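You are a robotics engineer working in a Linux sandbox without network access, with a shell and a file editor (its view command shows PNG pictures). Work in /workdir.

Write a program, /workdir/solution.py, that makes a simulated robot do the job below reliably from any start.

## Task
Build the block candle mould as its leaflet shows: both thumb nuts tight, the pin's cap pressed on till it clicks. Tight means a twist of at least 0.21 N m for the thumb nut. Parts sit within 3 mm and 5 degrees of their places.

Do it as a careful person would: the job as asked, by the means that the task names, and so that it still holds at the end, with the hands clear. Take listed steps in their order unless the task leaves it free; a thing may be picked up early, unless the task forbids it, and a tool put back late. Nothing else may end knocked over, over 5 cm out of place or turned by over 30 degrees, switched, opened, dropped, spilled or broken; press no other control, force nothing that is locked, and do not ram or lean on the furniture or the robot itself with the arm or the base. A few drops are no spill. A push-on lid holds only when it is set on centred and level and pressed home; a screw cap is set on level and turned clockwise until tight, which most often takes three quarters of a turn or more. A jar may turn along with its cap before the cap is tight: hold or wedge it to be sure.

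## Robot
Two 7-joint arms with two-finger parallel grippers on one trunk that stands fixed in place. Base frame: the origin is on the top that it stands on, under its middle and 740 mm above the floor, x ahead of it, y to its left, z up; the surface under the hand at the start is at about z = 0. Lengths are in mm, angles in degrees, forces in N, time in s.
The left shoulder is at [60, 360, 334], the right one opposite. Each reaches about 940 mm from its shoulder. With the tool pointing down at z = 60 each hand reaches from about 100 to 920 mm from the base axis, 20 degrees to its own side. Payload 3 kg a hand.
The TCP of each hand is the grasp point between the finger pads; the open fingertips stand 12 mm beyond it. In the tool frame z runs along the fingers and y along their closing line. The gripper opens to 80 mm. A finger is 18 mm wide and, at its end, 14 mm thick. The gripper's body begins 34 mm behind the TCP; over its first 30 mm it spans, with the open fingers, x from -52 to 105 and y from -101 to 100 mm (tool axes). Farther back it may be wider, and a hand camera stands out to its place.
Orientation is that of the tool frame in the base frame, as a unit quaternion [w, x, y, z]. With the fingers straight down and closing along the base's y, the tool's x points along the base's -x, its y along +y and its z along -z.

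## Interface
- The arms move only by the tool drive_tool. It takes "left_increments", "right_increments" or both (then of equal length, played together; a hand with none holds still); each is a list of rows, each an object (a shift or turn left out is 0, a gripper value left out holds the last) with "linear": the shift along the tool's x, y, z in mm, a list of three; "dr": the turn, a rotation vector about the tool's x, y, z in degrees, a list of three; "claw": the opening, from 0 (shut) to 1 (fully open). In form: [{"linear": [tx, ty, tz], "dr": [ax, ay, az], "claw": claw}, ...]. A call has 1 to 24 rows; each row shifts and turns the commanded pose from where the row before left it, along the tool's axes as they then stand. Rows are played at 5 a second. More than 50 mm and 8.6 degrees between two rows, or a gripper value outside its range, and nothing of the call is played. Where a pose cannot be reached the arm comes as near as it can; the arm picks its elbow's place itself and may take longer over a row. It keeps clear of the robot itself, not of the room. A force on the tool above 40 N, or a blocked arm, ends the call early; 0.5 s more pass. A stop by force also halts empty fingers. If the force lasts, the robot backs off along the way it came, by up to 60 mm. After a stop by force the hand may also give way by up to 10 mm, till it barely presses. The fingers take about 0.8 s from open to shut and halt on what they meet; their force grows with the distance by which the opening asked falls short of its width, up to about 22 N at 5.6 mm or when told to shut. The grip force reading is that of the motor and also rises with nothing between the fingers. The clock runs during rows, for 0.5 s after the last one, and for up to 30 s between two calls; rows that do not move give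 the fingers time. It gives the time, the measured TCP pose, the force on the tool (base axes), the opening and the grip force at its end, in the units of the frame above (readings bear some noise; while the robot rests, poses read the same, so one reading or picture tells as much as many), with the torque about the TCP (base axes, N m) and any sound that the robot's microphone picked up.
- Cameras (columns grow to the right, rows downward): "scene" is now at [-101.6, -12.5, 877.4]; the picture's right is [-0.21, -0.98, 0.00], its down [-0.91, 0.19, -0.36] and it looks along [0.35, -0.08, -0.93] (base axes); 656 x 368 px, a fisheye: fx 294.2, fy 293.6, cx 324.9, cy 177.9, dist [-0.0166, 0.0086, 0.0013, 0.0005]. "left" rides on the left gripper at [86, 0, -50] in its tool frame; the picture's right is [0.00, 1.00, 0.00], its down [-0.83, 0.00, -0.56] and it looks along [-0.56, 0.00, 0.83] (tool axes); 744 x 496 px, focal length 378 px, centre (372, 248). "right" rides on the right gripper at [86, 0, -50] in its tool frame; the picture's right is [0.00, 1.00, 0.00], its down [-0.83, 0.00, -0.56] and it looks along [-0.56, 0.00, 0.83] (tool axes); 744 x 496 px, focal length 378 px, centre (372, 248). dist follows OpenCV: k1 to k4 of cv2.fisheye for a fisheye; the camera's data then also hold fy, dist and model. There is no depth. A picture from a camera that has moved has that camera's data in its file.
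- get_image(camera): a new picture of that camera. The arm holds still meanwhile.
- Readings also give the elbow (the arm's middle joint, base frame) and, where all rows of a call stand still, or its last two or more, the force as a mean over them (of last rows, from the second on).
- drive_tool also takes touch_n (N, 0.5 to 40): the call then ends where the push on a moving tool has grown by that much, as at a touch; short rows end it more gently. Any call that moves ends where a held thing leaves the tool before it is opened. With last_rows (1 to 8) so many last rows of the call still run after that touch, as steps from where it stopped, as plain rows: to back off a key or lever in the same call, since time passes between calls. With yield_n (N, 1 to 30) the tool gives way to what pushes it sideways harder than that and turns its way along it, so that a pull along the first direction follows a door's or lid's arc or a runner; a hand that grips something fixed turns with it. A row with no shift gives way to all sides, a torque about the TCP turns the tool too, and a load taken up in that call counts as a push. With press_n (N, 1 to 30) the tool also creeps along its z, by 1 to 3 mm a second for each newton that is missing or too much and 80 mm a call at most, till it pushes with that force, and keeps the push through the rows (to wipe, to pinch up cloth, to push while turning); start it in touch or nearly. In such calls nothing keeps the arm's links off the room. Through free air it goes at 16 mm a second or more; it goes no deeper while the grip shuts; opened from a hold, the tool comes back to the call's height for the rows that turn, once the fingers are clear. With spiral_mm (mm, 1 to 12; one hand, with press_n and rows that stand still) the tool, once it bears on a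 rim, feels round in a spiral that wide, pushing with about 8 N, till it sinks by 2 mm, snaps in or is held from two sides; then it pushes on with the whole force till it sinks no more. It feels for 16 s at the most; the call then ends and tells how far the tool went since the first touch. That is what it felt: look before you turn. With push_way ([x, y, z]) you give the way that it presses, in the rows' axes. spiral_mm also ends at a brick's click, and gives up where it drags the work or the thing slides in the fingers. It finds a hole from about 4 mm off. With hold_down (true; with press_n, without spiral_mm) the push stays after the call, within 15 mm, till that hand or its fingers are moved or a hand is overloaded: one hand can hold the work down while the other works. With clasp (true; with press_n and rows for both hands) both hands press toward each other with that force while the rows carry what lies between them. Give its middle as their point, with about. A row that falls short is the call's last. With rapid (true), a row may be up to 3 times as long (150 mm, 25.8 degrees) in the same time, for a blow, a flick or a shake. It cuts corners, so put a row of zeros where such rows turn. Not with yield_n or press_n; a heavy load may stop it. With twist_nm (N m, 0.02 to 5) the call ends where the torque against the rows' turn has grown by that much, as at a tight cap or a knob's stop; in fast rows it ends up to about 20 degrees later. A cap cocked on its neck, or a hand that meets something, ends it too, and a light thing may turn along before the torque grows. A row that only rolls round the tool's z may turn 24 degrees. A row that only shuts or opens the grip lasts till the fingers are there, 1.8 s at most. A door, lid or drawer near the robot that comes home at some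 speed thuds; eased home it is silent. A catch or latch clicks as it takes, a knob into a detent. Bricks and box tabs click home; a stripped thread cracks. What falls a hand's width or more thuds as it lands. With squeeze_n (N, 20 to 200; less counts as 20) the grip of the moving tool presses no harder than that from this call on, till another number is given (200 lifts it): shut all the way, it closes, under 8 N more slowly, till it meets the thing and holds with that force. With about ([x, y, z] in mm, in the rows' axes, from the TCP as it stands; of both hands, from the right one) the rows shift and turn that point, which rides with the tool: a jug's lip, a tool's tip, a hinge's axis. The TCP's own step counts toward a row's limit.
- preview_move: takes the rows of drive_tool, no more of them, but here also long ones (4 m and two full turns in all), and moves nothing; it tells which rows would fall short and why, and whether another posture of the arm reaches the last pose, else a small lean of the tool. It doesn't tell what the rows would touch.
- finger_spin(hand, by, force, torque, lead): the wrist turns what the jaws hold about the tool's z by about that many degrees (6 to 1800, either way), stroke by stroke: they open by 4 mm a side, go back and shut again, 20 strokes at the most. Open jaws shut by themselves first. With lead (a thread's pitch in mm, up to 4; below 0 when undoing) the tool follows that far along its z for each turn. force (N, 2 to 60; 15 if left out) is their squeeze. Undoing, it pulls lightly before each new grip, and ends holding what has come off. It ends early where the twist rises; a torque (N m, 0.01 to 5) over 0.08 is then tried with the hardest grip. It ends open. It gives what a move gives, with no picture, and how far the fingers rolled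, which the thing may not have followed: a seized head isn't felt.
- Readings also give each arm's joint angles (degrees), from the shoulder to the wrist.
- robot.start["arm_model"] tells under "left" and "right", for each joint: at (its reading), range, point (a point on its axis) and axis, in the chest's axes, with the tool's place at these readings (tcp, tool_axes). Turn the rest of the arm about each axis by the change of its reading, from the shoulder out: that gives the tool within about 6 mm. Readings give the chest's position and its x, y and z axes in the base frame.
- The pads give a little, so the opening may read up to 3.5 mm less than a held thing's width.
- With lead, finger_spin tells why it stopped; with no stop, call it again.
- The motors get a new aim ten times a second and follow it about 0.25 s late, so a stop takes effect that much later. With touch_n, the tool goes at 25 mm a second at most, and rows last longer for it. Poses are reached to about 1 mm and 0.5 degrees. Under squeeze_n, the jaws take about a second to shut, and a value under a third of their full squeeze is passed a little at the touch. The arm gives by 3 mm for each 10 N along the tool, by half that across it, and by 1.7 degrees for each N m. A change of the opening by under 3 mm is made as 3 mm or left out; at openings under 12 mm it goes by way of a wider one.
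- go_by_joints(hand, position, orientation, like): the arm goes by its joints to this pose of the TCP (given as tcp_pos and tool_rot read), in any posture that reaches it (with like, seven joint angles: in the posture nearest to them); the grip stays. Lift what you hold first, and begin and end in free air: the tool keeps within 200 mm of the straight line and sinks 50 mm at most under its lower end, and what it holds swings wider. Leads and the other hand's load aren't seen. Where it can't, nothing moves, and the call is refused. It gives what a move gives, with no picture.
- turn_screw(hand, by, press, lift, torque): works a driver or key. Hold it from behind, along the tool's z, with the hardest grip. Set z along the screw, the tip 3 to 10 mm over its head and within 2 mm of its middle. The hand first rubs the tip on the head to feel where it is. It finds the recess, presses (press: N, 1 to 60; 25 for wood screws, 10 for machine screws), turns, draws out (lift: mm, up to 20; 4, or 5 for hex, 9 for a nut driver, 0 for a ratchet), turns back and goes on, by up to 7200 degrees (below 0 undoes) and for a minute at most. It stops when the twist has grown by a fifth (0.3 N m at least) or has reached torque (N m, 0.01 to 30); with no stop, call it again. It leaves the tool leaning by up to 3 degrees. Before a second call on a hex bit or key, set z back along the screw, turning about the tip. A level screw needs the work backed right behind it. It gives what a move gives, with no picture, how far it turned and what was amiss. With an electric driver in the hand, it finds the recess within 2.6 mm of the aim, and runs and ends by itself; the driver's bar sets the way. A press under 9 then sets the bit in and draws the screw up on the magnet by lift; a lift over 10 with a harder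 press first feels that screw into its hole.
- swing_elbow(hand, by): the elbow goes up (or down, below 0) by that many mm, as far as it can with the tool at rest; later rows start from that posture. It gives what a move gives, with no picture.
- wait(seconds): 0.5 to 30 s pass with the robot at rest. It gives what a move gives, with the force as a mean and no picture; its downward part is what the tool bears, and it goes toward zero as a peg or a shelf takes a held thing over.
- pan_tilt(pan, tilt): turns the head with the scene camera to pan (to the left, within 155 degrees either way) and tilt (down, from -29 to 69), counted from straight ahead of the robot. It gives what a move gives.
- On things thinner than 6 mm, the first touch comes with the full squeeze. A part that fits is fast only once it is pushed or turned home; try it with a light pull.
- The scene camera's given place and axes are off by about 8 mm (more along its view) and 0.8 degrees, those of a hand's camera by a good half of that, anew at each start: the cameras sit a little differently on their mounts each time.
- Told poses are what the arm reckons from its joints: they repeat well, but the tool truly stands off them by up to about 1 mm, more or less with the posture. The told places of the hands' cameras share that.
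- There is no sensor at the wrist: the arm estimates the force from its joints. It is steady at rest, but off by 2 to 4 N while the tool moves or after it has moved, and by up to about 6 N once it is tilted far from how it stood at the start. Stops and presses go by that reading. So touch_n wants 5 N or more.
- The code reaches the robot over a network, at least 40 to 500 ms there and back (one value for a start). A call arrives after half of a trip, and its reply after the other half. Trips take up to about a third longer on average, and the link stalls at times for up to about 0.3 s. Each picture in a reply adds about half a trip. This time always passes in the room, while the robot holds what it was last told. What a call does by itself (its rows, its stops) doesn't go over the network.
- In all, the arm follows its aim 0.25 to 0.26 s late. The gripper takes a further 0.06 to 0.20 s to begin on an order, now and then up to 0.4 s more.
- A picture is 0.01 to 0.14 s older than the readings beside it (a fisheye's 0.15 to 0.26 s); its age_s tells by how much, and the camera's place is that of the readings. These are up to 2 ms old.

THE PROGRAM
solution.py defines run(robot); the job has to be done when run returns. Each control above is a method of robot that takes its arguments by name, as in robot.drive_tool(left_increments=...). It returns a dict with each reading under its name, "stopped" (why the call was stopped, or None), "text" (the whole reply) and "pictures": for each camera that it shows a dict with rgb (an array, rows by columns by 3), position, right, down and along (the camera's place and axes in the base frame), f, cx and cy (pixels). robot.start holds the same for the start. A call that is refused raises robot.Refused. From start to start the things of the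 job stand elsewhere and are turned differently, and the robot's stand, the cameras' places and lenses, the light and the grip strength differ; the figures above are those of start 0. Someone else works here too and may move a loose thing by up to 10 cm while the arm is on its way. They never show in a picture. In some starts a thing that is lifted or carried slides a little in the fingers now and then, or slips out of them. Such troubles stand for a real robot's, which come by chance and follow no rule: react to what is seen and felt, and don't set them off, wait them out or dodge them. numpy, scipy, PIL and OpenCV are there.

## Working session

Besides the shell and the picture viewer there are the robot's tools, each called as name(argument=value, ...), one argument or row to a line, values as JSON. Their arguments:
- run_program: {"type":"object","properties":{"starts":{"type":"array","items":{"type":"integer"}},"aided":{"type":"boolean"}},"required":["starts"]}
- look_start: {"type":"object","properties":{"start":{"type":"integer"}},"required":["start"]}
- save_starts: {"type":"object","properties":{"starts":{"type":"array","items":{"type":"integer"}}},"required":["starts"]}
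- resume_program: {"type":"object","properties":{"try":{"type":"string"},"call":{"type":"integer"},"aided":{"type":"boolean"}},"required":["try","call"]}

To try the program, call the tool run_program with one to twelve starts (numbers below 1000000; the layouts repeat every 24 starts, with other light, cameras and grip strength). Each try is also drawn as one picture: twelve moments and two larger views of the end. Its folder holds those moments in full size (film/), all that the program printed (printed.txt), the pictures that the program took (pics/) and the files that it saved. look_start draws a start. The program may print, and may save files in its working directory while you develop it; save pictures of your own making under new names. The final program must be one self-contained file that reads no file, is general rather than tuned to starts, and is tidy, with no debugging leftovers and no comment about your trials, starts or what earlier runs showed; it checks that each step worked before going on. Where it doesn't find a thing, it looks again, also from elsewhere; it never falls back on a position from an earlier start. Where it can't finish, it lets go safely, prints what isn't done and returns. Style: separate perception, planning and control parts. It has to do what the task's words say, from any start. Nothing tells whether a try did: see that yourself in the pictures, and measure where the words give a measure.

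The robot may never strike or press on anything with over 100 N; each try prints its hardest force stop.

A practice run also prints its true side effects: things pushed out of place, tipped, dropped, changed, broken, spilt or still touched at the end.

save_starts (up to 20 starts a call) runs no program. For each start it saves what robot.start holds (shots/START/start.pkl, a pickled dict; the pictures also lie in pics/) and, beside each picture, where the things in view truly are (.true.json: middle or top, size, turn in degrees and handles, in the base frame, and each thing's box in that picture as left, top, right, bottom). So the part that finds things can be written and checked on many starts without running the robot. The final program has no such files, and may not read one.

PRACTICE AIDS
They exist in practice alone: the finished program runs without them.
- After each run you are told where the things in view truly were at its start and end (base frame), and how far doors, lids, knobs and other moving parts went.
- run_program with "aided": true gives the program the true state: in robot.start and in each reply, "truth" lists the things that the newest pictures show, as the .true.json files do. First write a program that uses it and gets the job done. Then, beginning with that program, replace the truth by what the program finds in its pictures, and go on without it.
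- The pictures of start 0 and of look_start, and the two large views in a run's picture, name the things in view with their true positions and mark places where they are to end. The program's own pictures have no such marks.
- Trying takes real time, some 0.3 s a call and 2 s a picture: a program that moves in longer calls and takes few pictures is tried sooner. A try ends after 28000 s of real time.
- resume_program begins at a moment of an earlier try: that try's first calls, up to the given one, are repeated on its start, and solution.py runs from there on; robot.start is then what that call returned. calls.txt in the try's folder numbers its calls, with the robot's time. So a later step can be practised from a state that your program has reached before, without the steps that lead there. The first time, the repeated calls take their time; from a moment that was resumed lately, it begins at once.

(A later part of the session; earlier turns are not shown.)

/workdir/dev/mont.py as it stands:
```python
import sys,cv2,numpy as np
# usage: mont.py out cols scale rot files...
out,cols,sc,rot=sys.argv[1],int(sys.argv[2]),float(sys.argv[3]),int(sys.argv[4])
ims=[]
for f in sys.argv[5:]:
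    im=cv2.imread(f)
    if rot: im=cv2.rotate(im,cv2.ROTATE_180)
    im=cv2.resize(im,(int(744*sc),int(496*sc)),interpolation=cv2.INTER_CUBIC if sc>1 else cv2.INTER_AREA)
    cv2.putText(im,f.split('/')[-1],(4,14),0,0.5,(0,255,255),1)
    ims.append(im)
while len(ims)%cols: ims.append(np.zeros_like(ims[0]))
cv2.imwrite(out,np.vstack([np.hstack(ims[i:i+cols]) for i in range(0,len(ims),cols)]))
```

```bash
cd /workdir; ls; ls src dev runs shots | head -100
```

```text
dev
pics
runs
shots
solution.py
src
start0
tmp
dev:
ba.py
base0.py
meas.py
meas2.py
meas3.py
mont.py
t_kin.py

runs:
002_start1
004_start0
005_start0
006_start8
007_start2

shots:
0
1
10
11
12
13
14
15
16
17
18
19
2
20
21
22
23
3
4
5
6
7
8
9

src:
10_geometry.py
40_arm_model.py
```

```bash
cd /workdir; cat src/10_geometry.py; cat src/40_arm_model.py; cat dev/base0.py
```

```text
"""Builds the block candle mould as its leaflet shows.

The file has five parts: geometry, the kit, perception, planning and control, and then the job.
Lengths are in mm and angles in degrees; poses are 4 x 4 matrices in the robot's base frame.
"""
import itertools
from dataclasses import dataclass, field

import cv2
import numpy as np
from scipy.spatial.transform import Rotation


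class Trouble(Exception):
    """A step did not work; the text says what was seen or felt."""


# ================================================================================================
# Geometry
# ================================================================================================

def shift(x=0.0, y=0.0, z=0.0):
    pose = np.eye(4)
    pose[:3, 3] = x, y, z
    return pose


def turn(x=0.0, y=0.0, z=0.0):
    """The turn about the rotation vector (x, y, z)."""
    pose = np.eye(4)
    pose[:3, :3] = cv2.Rodrigues(np.radians([float(x), float(y), float(z)]))[0]
    return pose


def upright(x, y, z=0.0, yaw=0.0):
    return shift(x, y, z) @ turn(z=yaw)


def nudge(step):
    """The pose of six numbers: a shift, then a rotation vector."""
    return shift(*step[:3]) @ turn(*step[3:6])


def as_step(pose):
    return np.r_[pose[:3, 3], Rotation.from_matrix(pose[:3, :3]).as_rotvec(degrees=True)]


def inverse(pose):
    return np.linalg.inv(pose)


def carry(pose, points):
    return np.asarray(points, float) @ pose[:3, :3].T + pose[:3, 3]


def yaw_of(pose):
    return float(np.degrees(np.arctan2(pose[1, 0], pose[0, 0])))


def tilt_of(pose):
    return float(np.degrees(np.arccos(np.clip(pose[2, 2], -1, 1))))


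def levelled(pose):
    return upright(*pose[:3, 3], yaw_of(pose))


def apart(first, second):
    """The level distance between two poses."""
    return float(np.linalg.norm(first[:2, 3] - second[:2, 3]))


def unit(vectors):
    return vectors / np.maximum(np.linalg.norm(vectors, axis=-1, keepdims=True), 1e-9)


def box(x, y, z):
    """A box from its three (low, high) spans; a single number is a half width."""
    return np.array([(-span, span) if np.isscalar(span) else span for span in (x, y, z)], float).T


def box_distance(points, boxes):
    """Signed distances of points (..., 3) from each of the boxes: (..., number of boxes)."""
    boxes = np.asarray(boxes)
    out = np.maximum(boxes[:, 0] - points[..., None, :], points[..., None, :] - boxes[:, 1])
    return np.linalg.norm(np.maximum(out, 0), axis=-1) + np.minimum(out.max(axis=-1), 0)


def box_skin(solid, spacing):
    """Points on the faces of a box."""
    axes = [np.linspace(low, high, int(np.ceil((high - low) / spacing)) + 1) for low, high in solid.T]
    grid = np.stack(np.meshgrid(*axes), -1).reshape(-1, 3)
    return grid[((grid == solid[0]) | (grid == solid[1])).any(axis=1)]


def rectangle(half_x, half_y, x=0.0, y=0.0):
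    return np.array([[-1, -1], [1, -1], [1, 1], [-1, 1]]) * [half_x, half_y] + [x, y]


def ring(radius, sides, x=0.0, y=0.0):
    angles = np.arange(sides) * 2 * np.pi / sides
    return np.c_[x + radius * np.cos(angles), y + radius * np.sin(angles)]


FINGERS_DOWN = np.diag([-1.0, 1.0, -1.0, 1.0])


# ================================================================================================
# Planning
# ================================================================================================

class ArmModel:
    """Kinematics and rough bulk of one arm. A posture is a row of seven joint readings."""

    # Per joint: the twist and the side step from the joint before, then the step along the axis.
    LINKS = ((0, 0, 0), (-90, 0, 0), (90, 0, 316), (90, 82.5, 0), (-90, -82.5, 384), (90, 0, 0),
             (90, 88, 207))
    ZERO = np.array([0, 0, 0, 0, 0, 180, 180.0])
    # Balls (x, y, z, radius) that fill the pedestal and each link; the last link is the tool.
    BALLS = (
        ((0, 0, -295, 76), (-75, 0, -295, 72), (0, 0, -225, 68)),
        ((0, 0, -160, 58), (0, -20, -100, 58), (0, -45, -50, 58), (0, -68, 0, 60)),
        ((0, 0, 68, 60), (0, -50, 45, 58), (0, -100, 20, 58), (0, -160, 0, 58)),
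        ((0, 0, -90, 56), (40, 30, -35, 56), (82.5, 55, 0, 56)),
        ((0, 0, 55, 56), (-40, 35, 30, 56), (-82.5, 95, 0, 56)),
        ((0, 0, -230, 56), (0, 45, -180, 44), (0, 75, -125, 34), (0, 85, -65, 34), (0, 75, 0, 52)),
        ((0, 0, 0, 50), (45, 0, 0, 48), (88, 35, 0, 46), (88, -15, 0, 46)),
        ((0, 0, -130, 46), (0, 60, -125, 28), (97, 0, -60, 20), (55, 0, -80, 12), (-38, 0, -57, 22),
         *((0, y, z, 24) for y in (-82, -41, 0, 41, 82) for z in (-54, -88)),
         (0, -48, -5, 18), (0, 48, -5, 18)),
    )
    LINK_OF = np.concatenate([[k] * len(balls) for k, balls in enumerate(BALLS)])
    RADII = np.array([ball[3] for balls in BALLS for ball in balls], float)
    MAST = np.array([(-30, 0, 30, 58), (15, 0, 95, 34), (-30, 0, 95, 34),
                     *((-45 - 0.09 * z, 0, 110 + z, 26) for z in range(0, 700, 35)),
                     (-130, 0, 880, 90)], float)

    def __init__(self, told, chest):
        self.shoulder = np.array(told['point'][0]) + chest
        self.limits = np.array(told['range'], float)
        side = np.sign(told['axis'][0][2])
        self.sense = np.array([side, 1, side, -1, side, -1, side])

    @classmethod
    def _link(cls, k, angles):
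        twist, aside, along = cls.LINKS[k]
        spin = np.tile(shift(z=along), np.shape(angles) + (1, 1))
        spin[..., 0, 0] = spin[..., 1, 1] = np.cos(angles)
        spin[..., 1, 0] = np.sin(angles)
        spin[..., 0, 1] = -spin[..., 1, 0]
        return turn(x=twist) @ shift(x=aside) @ spin

    def frames(self, postures):
        """The frames of the pedestal and the seven links, for rows of postures."""
        angles = np.radians(np.atleast_2d(postures) * self.sense + self.ZERO)
        frames = [np.tile(shift(*self.shoulder), (len(angles), 1, 1))]
        for k in range(7):
            frames.append(frames[-1] @ self._link(k, angles[:, k]))
        return frames

    def balls(self, postures):
        return np.concatenate([(frame @ np.c_[np.array(balls)[:, :3], np.ones(len(balls))].T)[:, :3]
                               for frame, balls in zip(self.frames(postures), self.BALLS)],
                              axis=2).transpose(0, 2, 1)

    def postures(self, pose, spacing=4.0):
        """The postures within the joint limits that reach a pose, for a sweep of the last joint."""
        last = np.radians(np.arange(*self.limits[6], spacing) * self.sense[6] + self.ZERO[6])
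        wrist = pose @ inverse(self._link(6, last))
        seen = (inverse(wrist) @ np.r_[self.shoulder, 1])[:, :3]
        upper, lower = np.hypot(316, 82.5), np.hypot(384, 82.5)
        with np.errstate(invalid='ignore'):
            bend = np.arccos(((seen ** 2).sum(1) - upper ** 2 - lower ** 2) / (2 * upper * lower))
            elbow = -bend - np.arctan2(82.5, 316) - np.arctan2(82.5, 384)
            along = inverse(self._link(3, np.nan_to_num(elbow)) @ self._link(4, 0.0)) @ [0, 0, -316, 1]
            roll = np.arcsin(seen[:, 2] / along[:, 0])
        found = []
        for fifth in (roll, np.pi - roll):
            sixth = (np.arctan2(along[:, 2], along[:, 0] * np.cos(fifth))
                     - np.arctan2(seen[:, 1], seen[:, 0]))
            forearm = self._link(3, elbow) @ self._link(4, fifth) @ self._link(5, sixth)
            ball = wrist[:, :3, :3] @ forearm[:, :3, :3].transpose(0, 2, 1)
            for sign in (1, -1):
                found.append(np.c_[np.arctan2(sign * ball[:, 1, 2], sign * ball[:, 0, 2]),
                                   sign * np.arccos(np.clip(ball[:, 2, 2], -1, 1)),
                                   np.arctan2(sign * ball[:, 2, 1], -sign * ball[:, 2, 0]),
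                                   elbow, fifth, sixth, last])
        middle = self.limits.mean(axis=1)
        found = (np.degrees(np.concatenate(found)) - self.ZERO) * self.sense
        found = (found - middle + 180) % 360 - 180 + middle
        return found[self.slack(found).min(axis=1) >= 0]

    def slack(self, postures):
        """How far each joint is from its nearer limit."""
        return np.minimum(postures - self.limits[:, 0], self.limits[:, 1] - postures)

    @staticmethod
    def _gap(centres, radii, others, other_radii):
        spans = np.linalg.norm(centres[:, :, None] - others[:, None], axis=-1)
        return (spans - radii[:, None] - other_radii).min(axis=(1, 2))

    def own_gap(self, balls):
        """The least gap between the far links and the arm's own near links or the mast."""
        hand, near, moving = self.LINK_OF >= 6, self.LINK_OF <= 2, self.LINK_OF >= 3
        forearm, foot = self.LINK_OF == 5, self.LINK_OF <= 1
        return np.min([
            self._gap(balls[:, hand], self.RADII[hand], balls[:, near], self.RADII[near]),
            self._gap(balls[:, forearm], self.RADII[forearm], balls[:, foot], self.RADII[foot]),
            self._gap(balls[:, moving], self.RADII[moving], self.MAST[None, :, :3], self.MAST[:, 3])],
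            axis=0)

    def gap_to_arm(self, balls, other):
        return self._gap(balls, self.RADII, other, self.RADII)
import numpy as np, cv2, pickle, json
from scipy.spatial.transform import Rotation as Rot

def quat_R(q): return Rot.from_quat([q[1],q[2],q[3],q[0]]).as_matrix()
def R_quat(R):
    x,y,z,w=Rot.from_matrix(R).as_quat(); return [float(w),float(x),float(y),float(z)]
def Rz(a): return Rot.from_euler('z',a,degrees=True).as_matrix()
def Ry(a): return Rot.from_euler('y',a,degrees=True).as_matrix()
def Rx(a): return Rot.from_euler('x',a,degrees=True).as_matrix()
DOWN=np.diag([-1.,1.,-1.])
def down(yaw=0,pitch=0): return Rz(yaw)@DOWN@Ry(pitch)
CAM_P=np.array([86.,0,-50]); CAM_A=np.array([-0.562,0,0.827])

class Bot:
    def __init__(s,robot):
        s.r=robot; s.last=robot.start; s.n=0
    def pose(s,h): return np.array(s.last[h+'_tcp_pos'],float), quat_R(s.last[h+'_tool_rot'])
    def call(s,name,**kw):
        r=getattr(s.r,name)(**kw)
        if 'clock' in r: s.last=r
        return r
    def rows(s,p0,R0,p1,R1,step=45,ang=8):
        rv=Rot.from_matrix(R0.T@R1).as_rotvec(degrees=True)
        n=max(1,int(np.ceil(max(np.linalg.norm(p1-p0)/step,np.linalg.norm(rv)/ang))))
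        out=[];R=R0
        for i in range(n):
            out.append({'linear':[float(v) for v in R.T@((p1-p0)/n)],'dr':[float(v) for v in rv/n]})
            R=R@Rot.from_rotvec(rv/n,degrees=True).as_matrix()
        return out
    def move(s,h,p,R=None,claw=None,step=45,**kw):
        p0,R0=s.pose(h)
        if R is None: R=R0
        rows=s.rows(p0,R0,np.array(p,float),R,step)
        if claw is not None:
            for r in rows: r['claw']=claw
        for i in range(0,len(rows),24):
            r=s.call('drive_tool',**{h+'_increments':rows[i:i+24]},**kw)
            if r['stopped']: print('STOP',r['stopped']); break
        p1,R1=s.pose(h)
        print('move',h,np.round(p,1),'err',np.round(p1-p,1),np.round(Rot.from_matrix(R1@R.T).as_rotvec(degrees=True),2),'t',s.last['clock'],'q',s.last[h+'_joint angles'],'F',s.last[h+'_wrist_force'], list(r.get('pictures',{})))
        return r
    def look(s,h,target,dist,yaw=0,pitch=0,name=None):
        R=down(yaw,pitch)
        cam=np.array(target,float)-dist*(R@CAM_A)
        s.move(h,cam-R@CAM_P,R)
        return s.snap(h,name)
    def snap(s,h,name=None):
        r=s.call('get_image',camera=h)
        s.n+=1
        pickle.dump(r,open(f'snap_{s.n:02d}_{name or h}.pkl','wb'))
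        return r
```

```bash
cd /workdir; cat dev/meas.py; cat dev/meas3.py; cat shots/0/pics/*scene*.true.json | head -c 6000
```

```text
import sys,pickle,glob,numpy as np,cv2
sys.path.insert(0,'dev')
from scipy.spatial.transform import Rotation as Rot
from scipy.optimize import least_squares
from ba import load
def rect(w,h,cx=0,cy=0): return np.array([[-w,-h],[w,-h],[w,h],[-w,h]])/2+[cx,cy]
def ngon(r,n,cx=0,cy=0,ph=0): a=np.arange(n)*2*np.pi/n+ph; return np.c_[cx+r*np.cos(a),cy+r*np.sin(a)]
class W:
    def __init__(s): s.p=[];s.t=[];s.n1=[];s.n2=[];s.rods=[];s.boxes=[];s.tag=[]
    def seg(s,a,b,n1,n2,n,tag):
        a=np.array(a,float);b=np.array(b,float)
        for u in (np.arange(n)+1)/(n+1) if n>1 else [0.5]:
            s.p.append(a+(b-a)*u);s.t.append((b-a)/np.linalg.norm(b-a));s.n1.append(n1);s.n2.append(n2);s.tag.append(tag)
    def rim(s,poly,z,n,tag):
        for a,b in zip(poly,np.roll(poly,-1,0)): s.seg([*a,z],[*b,z],[0,0,1],[0,0,1],n,tag)
    def foot(s,poly,z,n,tag):
        for a,b in zip(poly,np.roll(poly,-1,0)):
            d=(b-a)/np.linalg.norm(b-a); N=[d[1],-d[0],0]; s.seg([*a,z],[*b,z],N,N,n,tag)
    def verts(s,poly,z0,z1,n,tag):
        for a,b,c in zip(np.roll(poly,1,0),poly,np.roll(poly,-1,0)):
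            d=(b-a)/np.linalg.norm(b-a);e=(c-b)/np.linalg.norm(c-b)
            if d[0]*e[1]-d[1]*e[0]>0: s.seg([*b,z0],[*b,z1],[d[1],-d[0],0],[e[1],-e[0],0],n,tag)
    def rod(s,x,y,r,z0,z1,n,tag): s.rods.append((x,y,r,z0,z1,n,tag))
    def arrays(s,eye):
        p=list(s.p);t=list(s.t);n1=list(s.n1);n2=list(s.n2);tag=list(s.tag)
        for x,y,r,z0,z1,n,tg in s.rods:
            d=eye[:2]-[x,y];D=np.linalg.norm(d);a=np.arctan2(d[1],d[0]);b=np.arccos(min(1,r/D))
            for sg in(-1,1):
                for u in (np.arange(n)+1)/(n+1):
                    p.append([x+r*np.cos(a+sg*b),y+r*np.sin(a+sg*b),z0+(z1-z0)*u]);t.append([0,0,1]);N=[*(d/D),0];n1.append(N);n2.append(N);tag.append(tg)
        return [np.array(a,float) for a in(p,t,n1,n2)]+[np.array(tag)]
def blocked(P,eye,boxes):
    out=np.zeros(len(P),bool);d=eye-P;L=np.linalg.norm(d,axis=1);d=d/L[:,None];d[np.abs(d)<1e-9]=1e-9
    for lo,hi in boxes:
        a=(np.array(lo)+.3-P)/d;b=(np.array(hi)-.3-P)/d
        t0=np.minimum(a,b).max(1);t1=np.maximum(a,b).min(1); out|=(t0<t1)&(t1>0.5)
    return out
def proj(v,R,t,P):
    c=(P-t)@R; return c[:,:2]/c[:,2:]*v['f']+[371.5,247.5]
def fit(V,model,d0,pose0,cam0,fixcam=False,reaches=(5,3,2,1.5,1.5),fixed=(),show=None,gamma=1.0):
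    keys=[k for k in d0 if k not in fixed]; x=np.r_[cam0,pose0,[d0[k] for k in keys],np.zeros(6*len(V))]; nk=10+len(keys)
    def geo(x,i):
        v=V[i];e=x[nk+6*i:nk+6*i+6]
        R=v['R']@Rot.from_rotvec(x[3:6]+e[3:],degrees=True).as_matrix();t=v['t']+v['R']@x[:3]+e[:3]
        Ro=Rot.from_euler('z',x[9],degrees=True).as_matrix()
        return Ro.T@R,Ro.T@(t-x[6:9])
    cache={}
    def wire(x):
        k=tuple(x[10:nk])
        if k not in cache: cache.clear(); cache[k]=(model({**d0,**dict(zip(keys,x[10:nk]))}),{})
        return cache[k]
    def arr(x,i,eye):
        w,c=wire(x)
        if i not in c: c[i]=w.arrays(eye)
        return c[i]
    for reach in reaches:
        O=[]; cache.clear()
        for i,v in enumerate(V):
            R,t=geo(x,i);w=wire(x)[0];P,T,n1,n2,tag=arr(x,i,t);e=t-P;e/=np.linalg.norm(e,axis=1)[:,None]
            ok=(np.maximum((e*n1).sum(1),(e*n2).sum(1))>0.15)&~blocked(P,t,w.boxes)
            u=proj(v,R,t,P);tt=proj(v,R,t,P+T*.1)-u;ok&=np.linalg.norm(tt,axis=1)>0.03;tt/=np.linalg.norm(tt,axis=1)[:,None];n=tt[:,::-1]*[1,-1]
            ok&=(u[:,0]>8)&(u[:,0]<736)&(u[:,1]>8)&(u[:,1]<488)&~((u[:,1]>345)&(np.abs(u[:,0]-372)>125))
            s=np.arange(-reach-1,reach+1.01,.5);im=(v['img'].astype(np.float32)/255)**gamma*255
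            g=u[:,None,None]+s[None,:,None,None]*n[:,None,None]+np.array([-1,0,1])[None,None,:,None]*tt[:,None,None]
            pr=cv2.remap(im,g[...,0].reshape(len(u),-1).astype(np.float32),g[...,1].reshape(len(u),-1).astype(np.float32),cv2.INTER_CUBIC).reshape(len(u),len(s),3,3).mean(2)
            G=np.linalg.norm(pr[:,2:]-pr[:,:-2],axis=2);s=s[1:-1]
            pk=(G[:,1:-1]>=G[:,2:])&(G[:,1:-1]>=G[:,:-2]);sc=G[:,1:-1]*pk*np.exp(-.5*(s[1:-1]/reach)**2);k=sc.argmax(1)+1;j=np.arange(len(u))
            off=s[k]+.25*(G[j,k-1]-G[j,k+1])/np.minimum(G[j,k-1]-2*G[j,k]+G[j,k+1],-1e-6);ok&=sc.max(1)>7
            O.append((ok,(u+off[:,None]*n)[ok],n[ok],t,tag[ok],u))
        def res(x,raw=False):
            out=[]
            for i,(ok,q,n,eye,tag,_) in enumerate(O):
                R,t=geo(x,i);out.append(((proj(V[i],R,t,arr(x,i,eye)[0][ok])-q)*n).sum(1))
            r=np.concatenate(out)
            if raw: return r
            c=max(.3,reach/4);r=np.sign(r)*np.sqrt(np.log1p((r/c)**2))*c/.5
            return np.r_[r,(x[nk:].reshape(-1,6)/[.3,.3,.3,.06,.06,.06]).ravel(),(x[:6]-cam0)/([.1]*3+[.03]*3 if fixcam else [5]*3+[.5]*3),(x[8]-pose0[2])/.5,(x[10:nk]-[d0[k] for k in keys])/5]
        x=least_squares(res,x,max_nfev=6,diff_step=None).x
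    r=res(x,True);tags=np.concatenate([o[4] for o in O])
    print('cam',np.round(x[:6],2),'pose',np.round(x[6:10],2),'mad',np.median(np.abs(r)).round(3))
    print({k:round(float(a),2) for k,a in zip(keys,x[10:nk])})
    print({str(t):(int((tags==t).sum()),float(np.median(np.abs(r[tags==t])).round(2))) for t in set(tags)})
    print('view sd',x[nk:].reshape(-1,6).std(0).round(2))
    if show:
        ims=[]
        for i in show:
            u=O[i][5];c=np.median(u[O[i][0]],0).astype(int);h=int(max(40,np.abs(u[O[i][0]]-c).max()+8));S=320/h
            M=np.array([[S,0,-(c[0]-h)*S],[0,S,-(c[1]-h)*S]]);im=cv2.warpAffine(V[i]['img'][:,:,::-1],M,(640,640),flags=cv2.INTER_CUBIC);im=cv2.convertScaleAbs(im,alpha=1.3)
            for p in u[O[i][0]]@M[:,:2].T+M[:,2]: cv2.circle(im,(int(p[0]*16),int(p[1]*16)),12,(0,0,255),-1,cv2.LINE_AA,4)
            ims.append(im[::-1,::-1])
        cv2.imwrite('tmp/fit.png',np.hstack(ims))
    return x
def base(d):
    w=W();w.rim(rect(d['L'],d['W']),d['top'],24,'outer');w.foot(rect(d['L'],d['W']),0,16,'foot')
    w.rim(rect(d['rec'],d['rec']),d['top'],12,'rec')
    for a in(-1,1):
        for b in(-1,1): w.rim(rect(d['sock'],d['sock'],a*d['sx'],b*d['sx']),d['top'],5,'sock')
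        w.rod(a*d['stud'],0,d['r1'],22,95,14,'thick');w.rod(a*d['stud'],0,d['r2'],110,133,6,'thin')
        w.rim(ngon(d['r1'],12,a*d['stud']),d['sh'],1,'shoulder')
        w.rim(ngon(d['r3'],8,a*d['stud']),d['tip'],1,'tip')
        w.boxes+=[([a*78-4.5,-4.5,16],[a*78+4.5,4.5,100]),([a*78-2.3,-2.3,100],[a*78+2.3,2.3,135])]
    return w
if __name__=='__main__':
    V=load('006_start8',range(1,13))
    d=dict(L=190,W=112,top=16,rec=48,sock=20,sx=35,stud=78,r1=6,r2=3,sh=102,r3=2.5,tip=138)
    fit(V,base,d,[279,-117,0,-89],np.array([-1.3,3.2,-6.6,-.3,.06,.1]),fixed=('L','W'),show=[2,8,11])
from meas2 import *
V=load('006_start8',[13,14,15,16])
fit(V,rack,dict(W=146.6,L=252.5,top=18,px=-26.5,py=78.5,ps=25,a=9,g=2.5,dp=4,ptop=105,sock=20,wy=3.5,ws=38,ww=61,wt=4,wtop=91,hr=11.3,hx=50.4,hy=78.5,pr=2,pr2=1.5,pintop=123),[219.1,104.1,0,-100.65],cam,True,reaches=(2,1.5,1.5))
V=load('006_start8',range(25,30))
x=fit(V,frame,dict(a=47,e=13,L=90,top=22,bot=12,win=56,hr=3.7,hx=78),[369.2,-346,0,-97.08],np.array([-2.15,6.5,1.1,.08,-.32,.09]),fixed=('top',),reaches=(3,2,1.5,1.5),show=[0,2])
a=cv2.imread('tmp/fit.png')
x=fit(V,bar,dict(L=180,W=18,top=20,bot=12,hr=3.7,hx=78,cr=3.3),[281.5,-335.2,0,-97],x[:6],True,reaches=(3,2,1.5,1.5),show=[0])
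a=np.hstack([a,cv2.imread('tmp/fit.png')])
V=load('006_start8',[6,11,12,23,24])
ims=[]
for v,P in zip(V,[(397,-75,7),(397,-75,7),(158,-198,7),(397,-75,7),(397,-75,7)]):
    R=v['R']@Rot.from_rotvec(cam[3:],degrees=True).as_matrix();u=proj(v,R,v['t']+v['R']@cam[:3],np.array([P],float))[0]
    ims.append(cv2.resize(cv2.getRectSubPix(v['img'],(80,80),tuple(u)),(384,384),interpolation=cv2.INTER_CUBIC)[::-1,::-1,::-1])
cv2.imwrite('tmp/fit.png',np.vstack([a,np.hstack(ims)]))
{"time_s": 0.0, "things": [{"name": "mould base", "centre": [145.0, -137.0, 69.0], "size": [190.0, 112.0, 138.0], "yaw": -6.0, "tilt": 0, "foot_top_z": [0.0, 138.0], "box": [325, 163, 369, 237]}, {"name": "mould pad", "centre": [361.0, -83.0, 7.0], "size": [46.0, 46.0, 14.0], "yaw": 97.0, "tilt": 0, "foot_top_z": [0.0, 14.0], "box": [307, 139, 325, 156]}, {"name": "corner post", "centre": [461.0, 119.0, 55.0], "size": [18.0, 18.0, 100.0], "yaw": -88.0, "tilt": 0, "foot_top_z": [5.0, 105.0], "box": [245, 116, 256, 135]}, {"name": "corner post", "centre": [462.0, 69.0, 55.0], "size": [18.0, 18.0, 100.0], "yaw": -88.0, "tilt": 0, "foot_top_z": [5.0, 105.0], "box": [260, 113, 271, 132]}, {"name": "corner post", "centre": [411.0, 117.0, 55.0], "size": [18.0, 18.0, 100.0], "yaw": -88.0, "tilt": 0, "foot_top_z": [5.0, 105.0], "box": [246, 128, 258, 147]}, {"name": "corner post", "centre": [412.0, 67.0, 55.0], "size": [18.0, 18.0, 100.0], "yaw": -88.0, "tilt": 0, "foot_top_z": [5.0, 105.0], "box": [262, 125, 272, 143]}, {"name": "fluted mould wall", "centre": [362.0, 90.0, 48.0], "size": [61.0, 4.0, 86.0], "yaw": -88.0, "tilt": 0, "foot_top_z": [5.0, 91.0], "box": [250, 143, 273, 157]}, {"name": "fluted mould wall", "centre": [324.0, 89.0, 48.0], "size": [61.0, 4.0, 86.0], "yaw": -88.0, "tilt": 0, "foot_top_z": [5.0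, 91.0], "box": [253, 153, 276, 168]}, {"name": "smooth mould wall", "centre": [286.0, 87.0, 48.0], "size": [61.0, 4.0, 86.0], "yaw": -88.0, "tilt": 0, "foot_top_z": [5.0, 91.0], "box": [254, 164, 278, 179]}, {"name": "smooth mould wall", "centre": [248.0, 86.0, 48.0], "size": [61.0, 4.0, 86.0], "yaw": -88.0, "tilt": 0, "foot_top_z": [5.0, 91.0], "box": [257, 175, 279, 190]}, {"name": "top frame", "centre": [395.0, -331.0, 17.0], "size": [180.0, 94.0, 10.0], "yaw": -77.0, "tilt": 0, "foot_top_z": [12.0, 22.0], "box": [358, 110, 406, 142]}, {"name": "centring bar", "centre": [310.0, -351.0, 16.0], "size": [180.0, 18.0, 8.0], "yaw": -77.0, "tilt": 0, "foot_top_z": [12.0, 20.0], "box": [371, 133, 419, 158]}, {"name": "thumb nut", "centre": [325.0, -185.0, 7.0], "size": [28.0, 28.0, 14.0], "yaw": 170.0, "tilt": 0, "foot_top_z": [0.0, 14.0], "box": [343, 147, 352, 156]}, {"name": "light switch rocker", "centre": [785.0, -300.0, 453.0], "handles": [[785.0, -300.0, 433.0]], "moves": "turns", "axis": [0.0, -1.0, 0.0], "pivot": [786.0, -300.0, 453.0], "now": 7.0, "shut_open": [-7.0, 7.0], "box": [347, -49, 364, -33]}, {"name": "white interlocking candle", "centre": [405.0, 198.0, 17.0], "size": [46.0, 35.0, 34.0], "yaw": -85.0, "tilt": 0, "foot_top_z": [0.0, 34.0], "box": [224, 144, 241, 159]}, {"name": "brown interlocking candle", "centre": [405.0, 290.0, 17.0], "size": [35.0, 35.0, 34.0], "yaw": -96.0, "tilt": 0, "foot_top_z": [0.0, 34.0], "box": [202, 149, 214, 163]}]}
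```

View /workdir/start0/pics/000_scene.png

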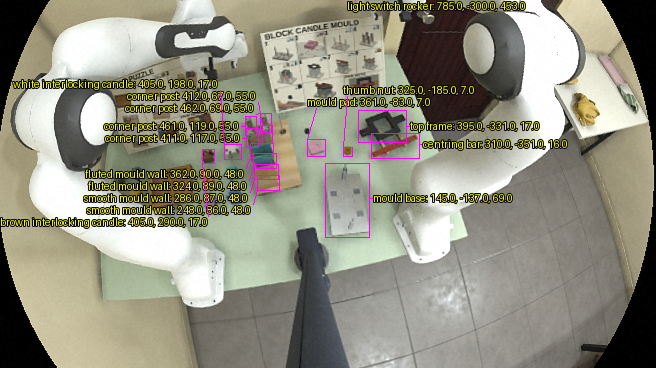

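```bash
cd /workdir; ls runs/004_start0 runs/006_start8 runs/005_start0| head -120; cat solution.py | tail -40; cat dev/t_kin.py
```

```text
runs/004_start0:
calls.txt
film
film.png
last.pkl
pics
printed.txt
snap_01_leaf.pkl
snap_02_leaf.pkl
snap_03_leaf.pkl
snap_04_leaf.pkl
snap_05_leaf.pkl
snap_06_leaf.pkl
snap_07_leaf.pkl
snap_08_base.pkl
snap_09_base.pkl
snap_10_pad.pkl
snap_11_nut.pkl
snap_12_frame.pkl
snap_13_frame.pkl
snap_14_posts.pkl
snap_15_posts.pkl
snap_16_walls.pkl
snap_17_walls.pkl
snap_18_scene.pkl
solution.py

runs/005_start0:
calls.txt
film
film.png
pics
printed.txt
snap_01_hand.pkl
snap_02_right.pkl
snap_03_right.pkl
snap_04_right.pkl
snap_05_right.pkl
snap_06_right.pkl
snap_07_right.pkl
snap_08_right.pkl
snap_09_left.pkl
snap_10_right.pkl
snap_11_left.pkl
snap_12_right.pkl
snap_13_right.pkl
snap_14_right.pkl
solution.py

runs/006_start8:
calls.txt
film
film.png
pics
printed.txt
snap_01_base.pkl
snap_02_base.pkl
snap_03_base.pkl
snap_04_base.pkl
snap_05_base.pkl
snap_06_base.pkl
snap_07_base.pkl
snap_08_base.pkl
snap_09_base.pkl
snap_10_base.pkl
snap_11_base.pkl
snap_12_base.pkl
snap_13_rack.pkl
snap_14_rack.pkl
snap_15_rack.pkl
snap_16_rack.pkl
snap_17_rack.pkl
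snap_18_rack.pkl
snap_19_rack.pkl
snap_20_rack.pkl
snap_21_small.pkl
snap_22_small.pkl
snap_23_small.pkl
snap_24_small.pkl
snap_25_frame.pkl
snap_26_frame.pkl
snap_27_frame.pkl
snap_28_frame.pkl
snap_29_frame.pkl
solution.py
        return s.snap(h,name)
    def snap(s,h,name=None):
        r=s.call('get_image',camera=h)
        s.n+=1
        pickle.dump(r,open(f'snap_{s.n:02d}_{name or h}.pkl','wb'))
        return r
def run(robot):
    b=Bot(robot)
    b.move('right',[450,-450,400],down(0))
    b.move('left',[400,200,400],down(0))
    def gj(h,p,R,like=None):
        t=b.last['clock']
        try:
            r=b.call('go_by_joints',hand=h,position=list(map(float,p)),orientation=R_quat(R),**({'like':like} if like else {}))
            p1,R1=b.pose(h)
            print('GJ',h,p,'dt',round(r['clock']-t,1),np.round(p1-p,1),np.round(Rot.from_matrix(R1@R.T).as_rotvec(degrees=True),2),r[h+'_joint angles'],r['stopped'],[k for k in r if k not in robot.start])
            return r
        except robot.Refused as e: print('REF',h,p,e)
    def pv(h,p,R):
        p0,R0=b.pose(h)
        r=robot.preview_move(**{h+'_increments':[{'linear':list(map(float,R0.T@(np.array(p)-p0))),'dr':list(map(float,Rot.from_matrix(R0.T@R).as_rotvec(degrees=True)))}]})
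        print('PV',p,{k:v for k,v in r.items() if k not in('truth',)})
    print(gj('left',[300,0,330],down(180))['text'])
    b.snap('left')
    gj('left',[300,100,330],down(-150,-20)); b.snap('left')
    gj('left',[300,50,400],down(-170,-50)); b.snap('left')
    gj('left',[400,200,400],down(0),[10,-20,0,130,0,60,10])
    pv('left',[111,-125,250],down(-30))
    pv('left',[300,0,250],down(-30))
    pv('left',[60,250,250],down(-30))
    gj('left',[400,400,400],down(0),[10,-20,0,130,0,60,10])
    gj('right',[100,-100,330],down(110,-20)); b.snap('right')
    gj('right',[250,-400,330],down(0))
    pv('right',[250,-400,20],down(0))
    gj('right',[209,-375,200],down(90))
    pv('right',[209,-375,20],down(90))
    gj('right',[209,-375,200],down(180))
    pv('right',[209,-375,20],down(180))
    gj('right',[160,-360,330],down(180))
    gj('right',[450,-450,400],down(0),[-10,-20,0,130,0,60,-10])
import pickle,time
exec(open('src/10_geometry.py').read()); exec(open('src/40_arm_model.py').read())
for s in (0,1,5):
    st=pickle.load(open(f'shots/{s}/start.pkl','rb'))
    for h in('left','right'):
        m=ArmModel(st['arm_model'][h],np.array(st['chest position'])); q=np.array(st[h+'_joint angles'])
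        T=m.frames(q)[-1][0]; print(h,np.round(T[:3,3]-st[h+'_tcp_pos'],1),np.round(np.diag(T),3))
        t=time.time();Q=m.postures(T);t=time.time()-t; F=m.frames(Q)[-1]; print(len(Q),np.abs(F-T).max(),np.round(Q[np.abs(Q-q).sum(1).argmin()]),q,t,m.own_gap(m.balls(q)))
print(np.round(ArmModel(st['arm_model']['right'],np.array(st['chest position'])).own_gap(ArmModel(st['arm_model']['right'],np.array(st['chest position'])).balls([[-16.2, -75.2, 3.2, 171.1, 3.5, 84.1, -15.7],[38.7, -80.2, 29.9, 171.6, 48.0, 79.9, -69.1]]))))
```

```bash
cd /workdir; ls runs/004_start0/pics; python3 dev/mont.py tmp/m.png 3 0.8 1 runs/006_start8/pics/00[1-3]*_left.png runs/006_start8/pics/01[3-5]*_left.png 2>&1 | tail -1; ls runs/006_start8/pics
```

```text
000_left.json
000_left.png
000_right.json
000_right.png
000_scene.json
000_scene.png
005_right.json
005_right.png
007_right.json
007_right.png
009_right.json
009_right.png
012_right.json
012_right.png
014_right.json
014_right.png
016_right.json
016_right.png
019_right.json
019_right.png
023_right.json
023_right.png
025_right.json
025_right.png
028_right.json
028_right.png
030_right.json
030_right.png
032_right.json
032_right.png
035_right.json
035_right.png
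038_right.json
038_right.png
041_right.json
041_right.png
043_right.json
043_right.png
046_right.json
046_right.png
047_scene.json
047_scene.png

000_left.json
000_left.png
000_right.json
000_right.png
000_scene.json
000_scene.png
044_left.json
044_left.png
046_left.json
046_left.png
049_left.json
049_left.png
051_left.json
051_left.png
054_left.json
054_left.png
056_left.json
056_left.png
059_left.json
059_left.png
061_left.json
061_left.png
064_left.json
064_left.png
066_left.json
066_left.png
069_left.json
069_left.png
071_left.json
071_left.png
074_left.json
074_left.png
076_left.json
076_left.png
079_left.json
079_left.png
081_left.json
081_left.png
084_left.json
084_left.png
086_left.json
086_left.png
089_left.json
089_left.png
091_left.json
091_left.png
096_left.json
096_left.png
101_left.json
101_left.png
106_left.json
106_left.png
111_left.json
111_left.png
116_right.json
116_right.png
118_right.json
118_right.png
121_right.json
121_right.png
123_right.json
123_right.png
125_right.json
125_right.png
```

```bash
cd /workdir; P=runs/006_start8/pics; python3 dev/mont.py tmp/m.png 3 0.8 1 $P/044_left.png $P/054_left.png $P/069_left.png $P/074_left.png $P/079_left.png $P/084_left.png $P/096_left.png $P/116_right.png $P/121_right.png;  P=runs/004_start0/pics; python3 dev/mont.py tmp/m2.png 2 1.0 1 $P/009_right.png $P/012_right.png $P/014_right.png $P/016_right.png
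```

```text
(no output)
```

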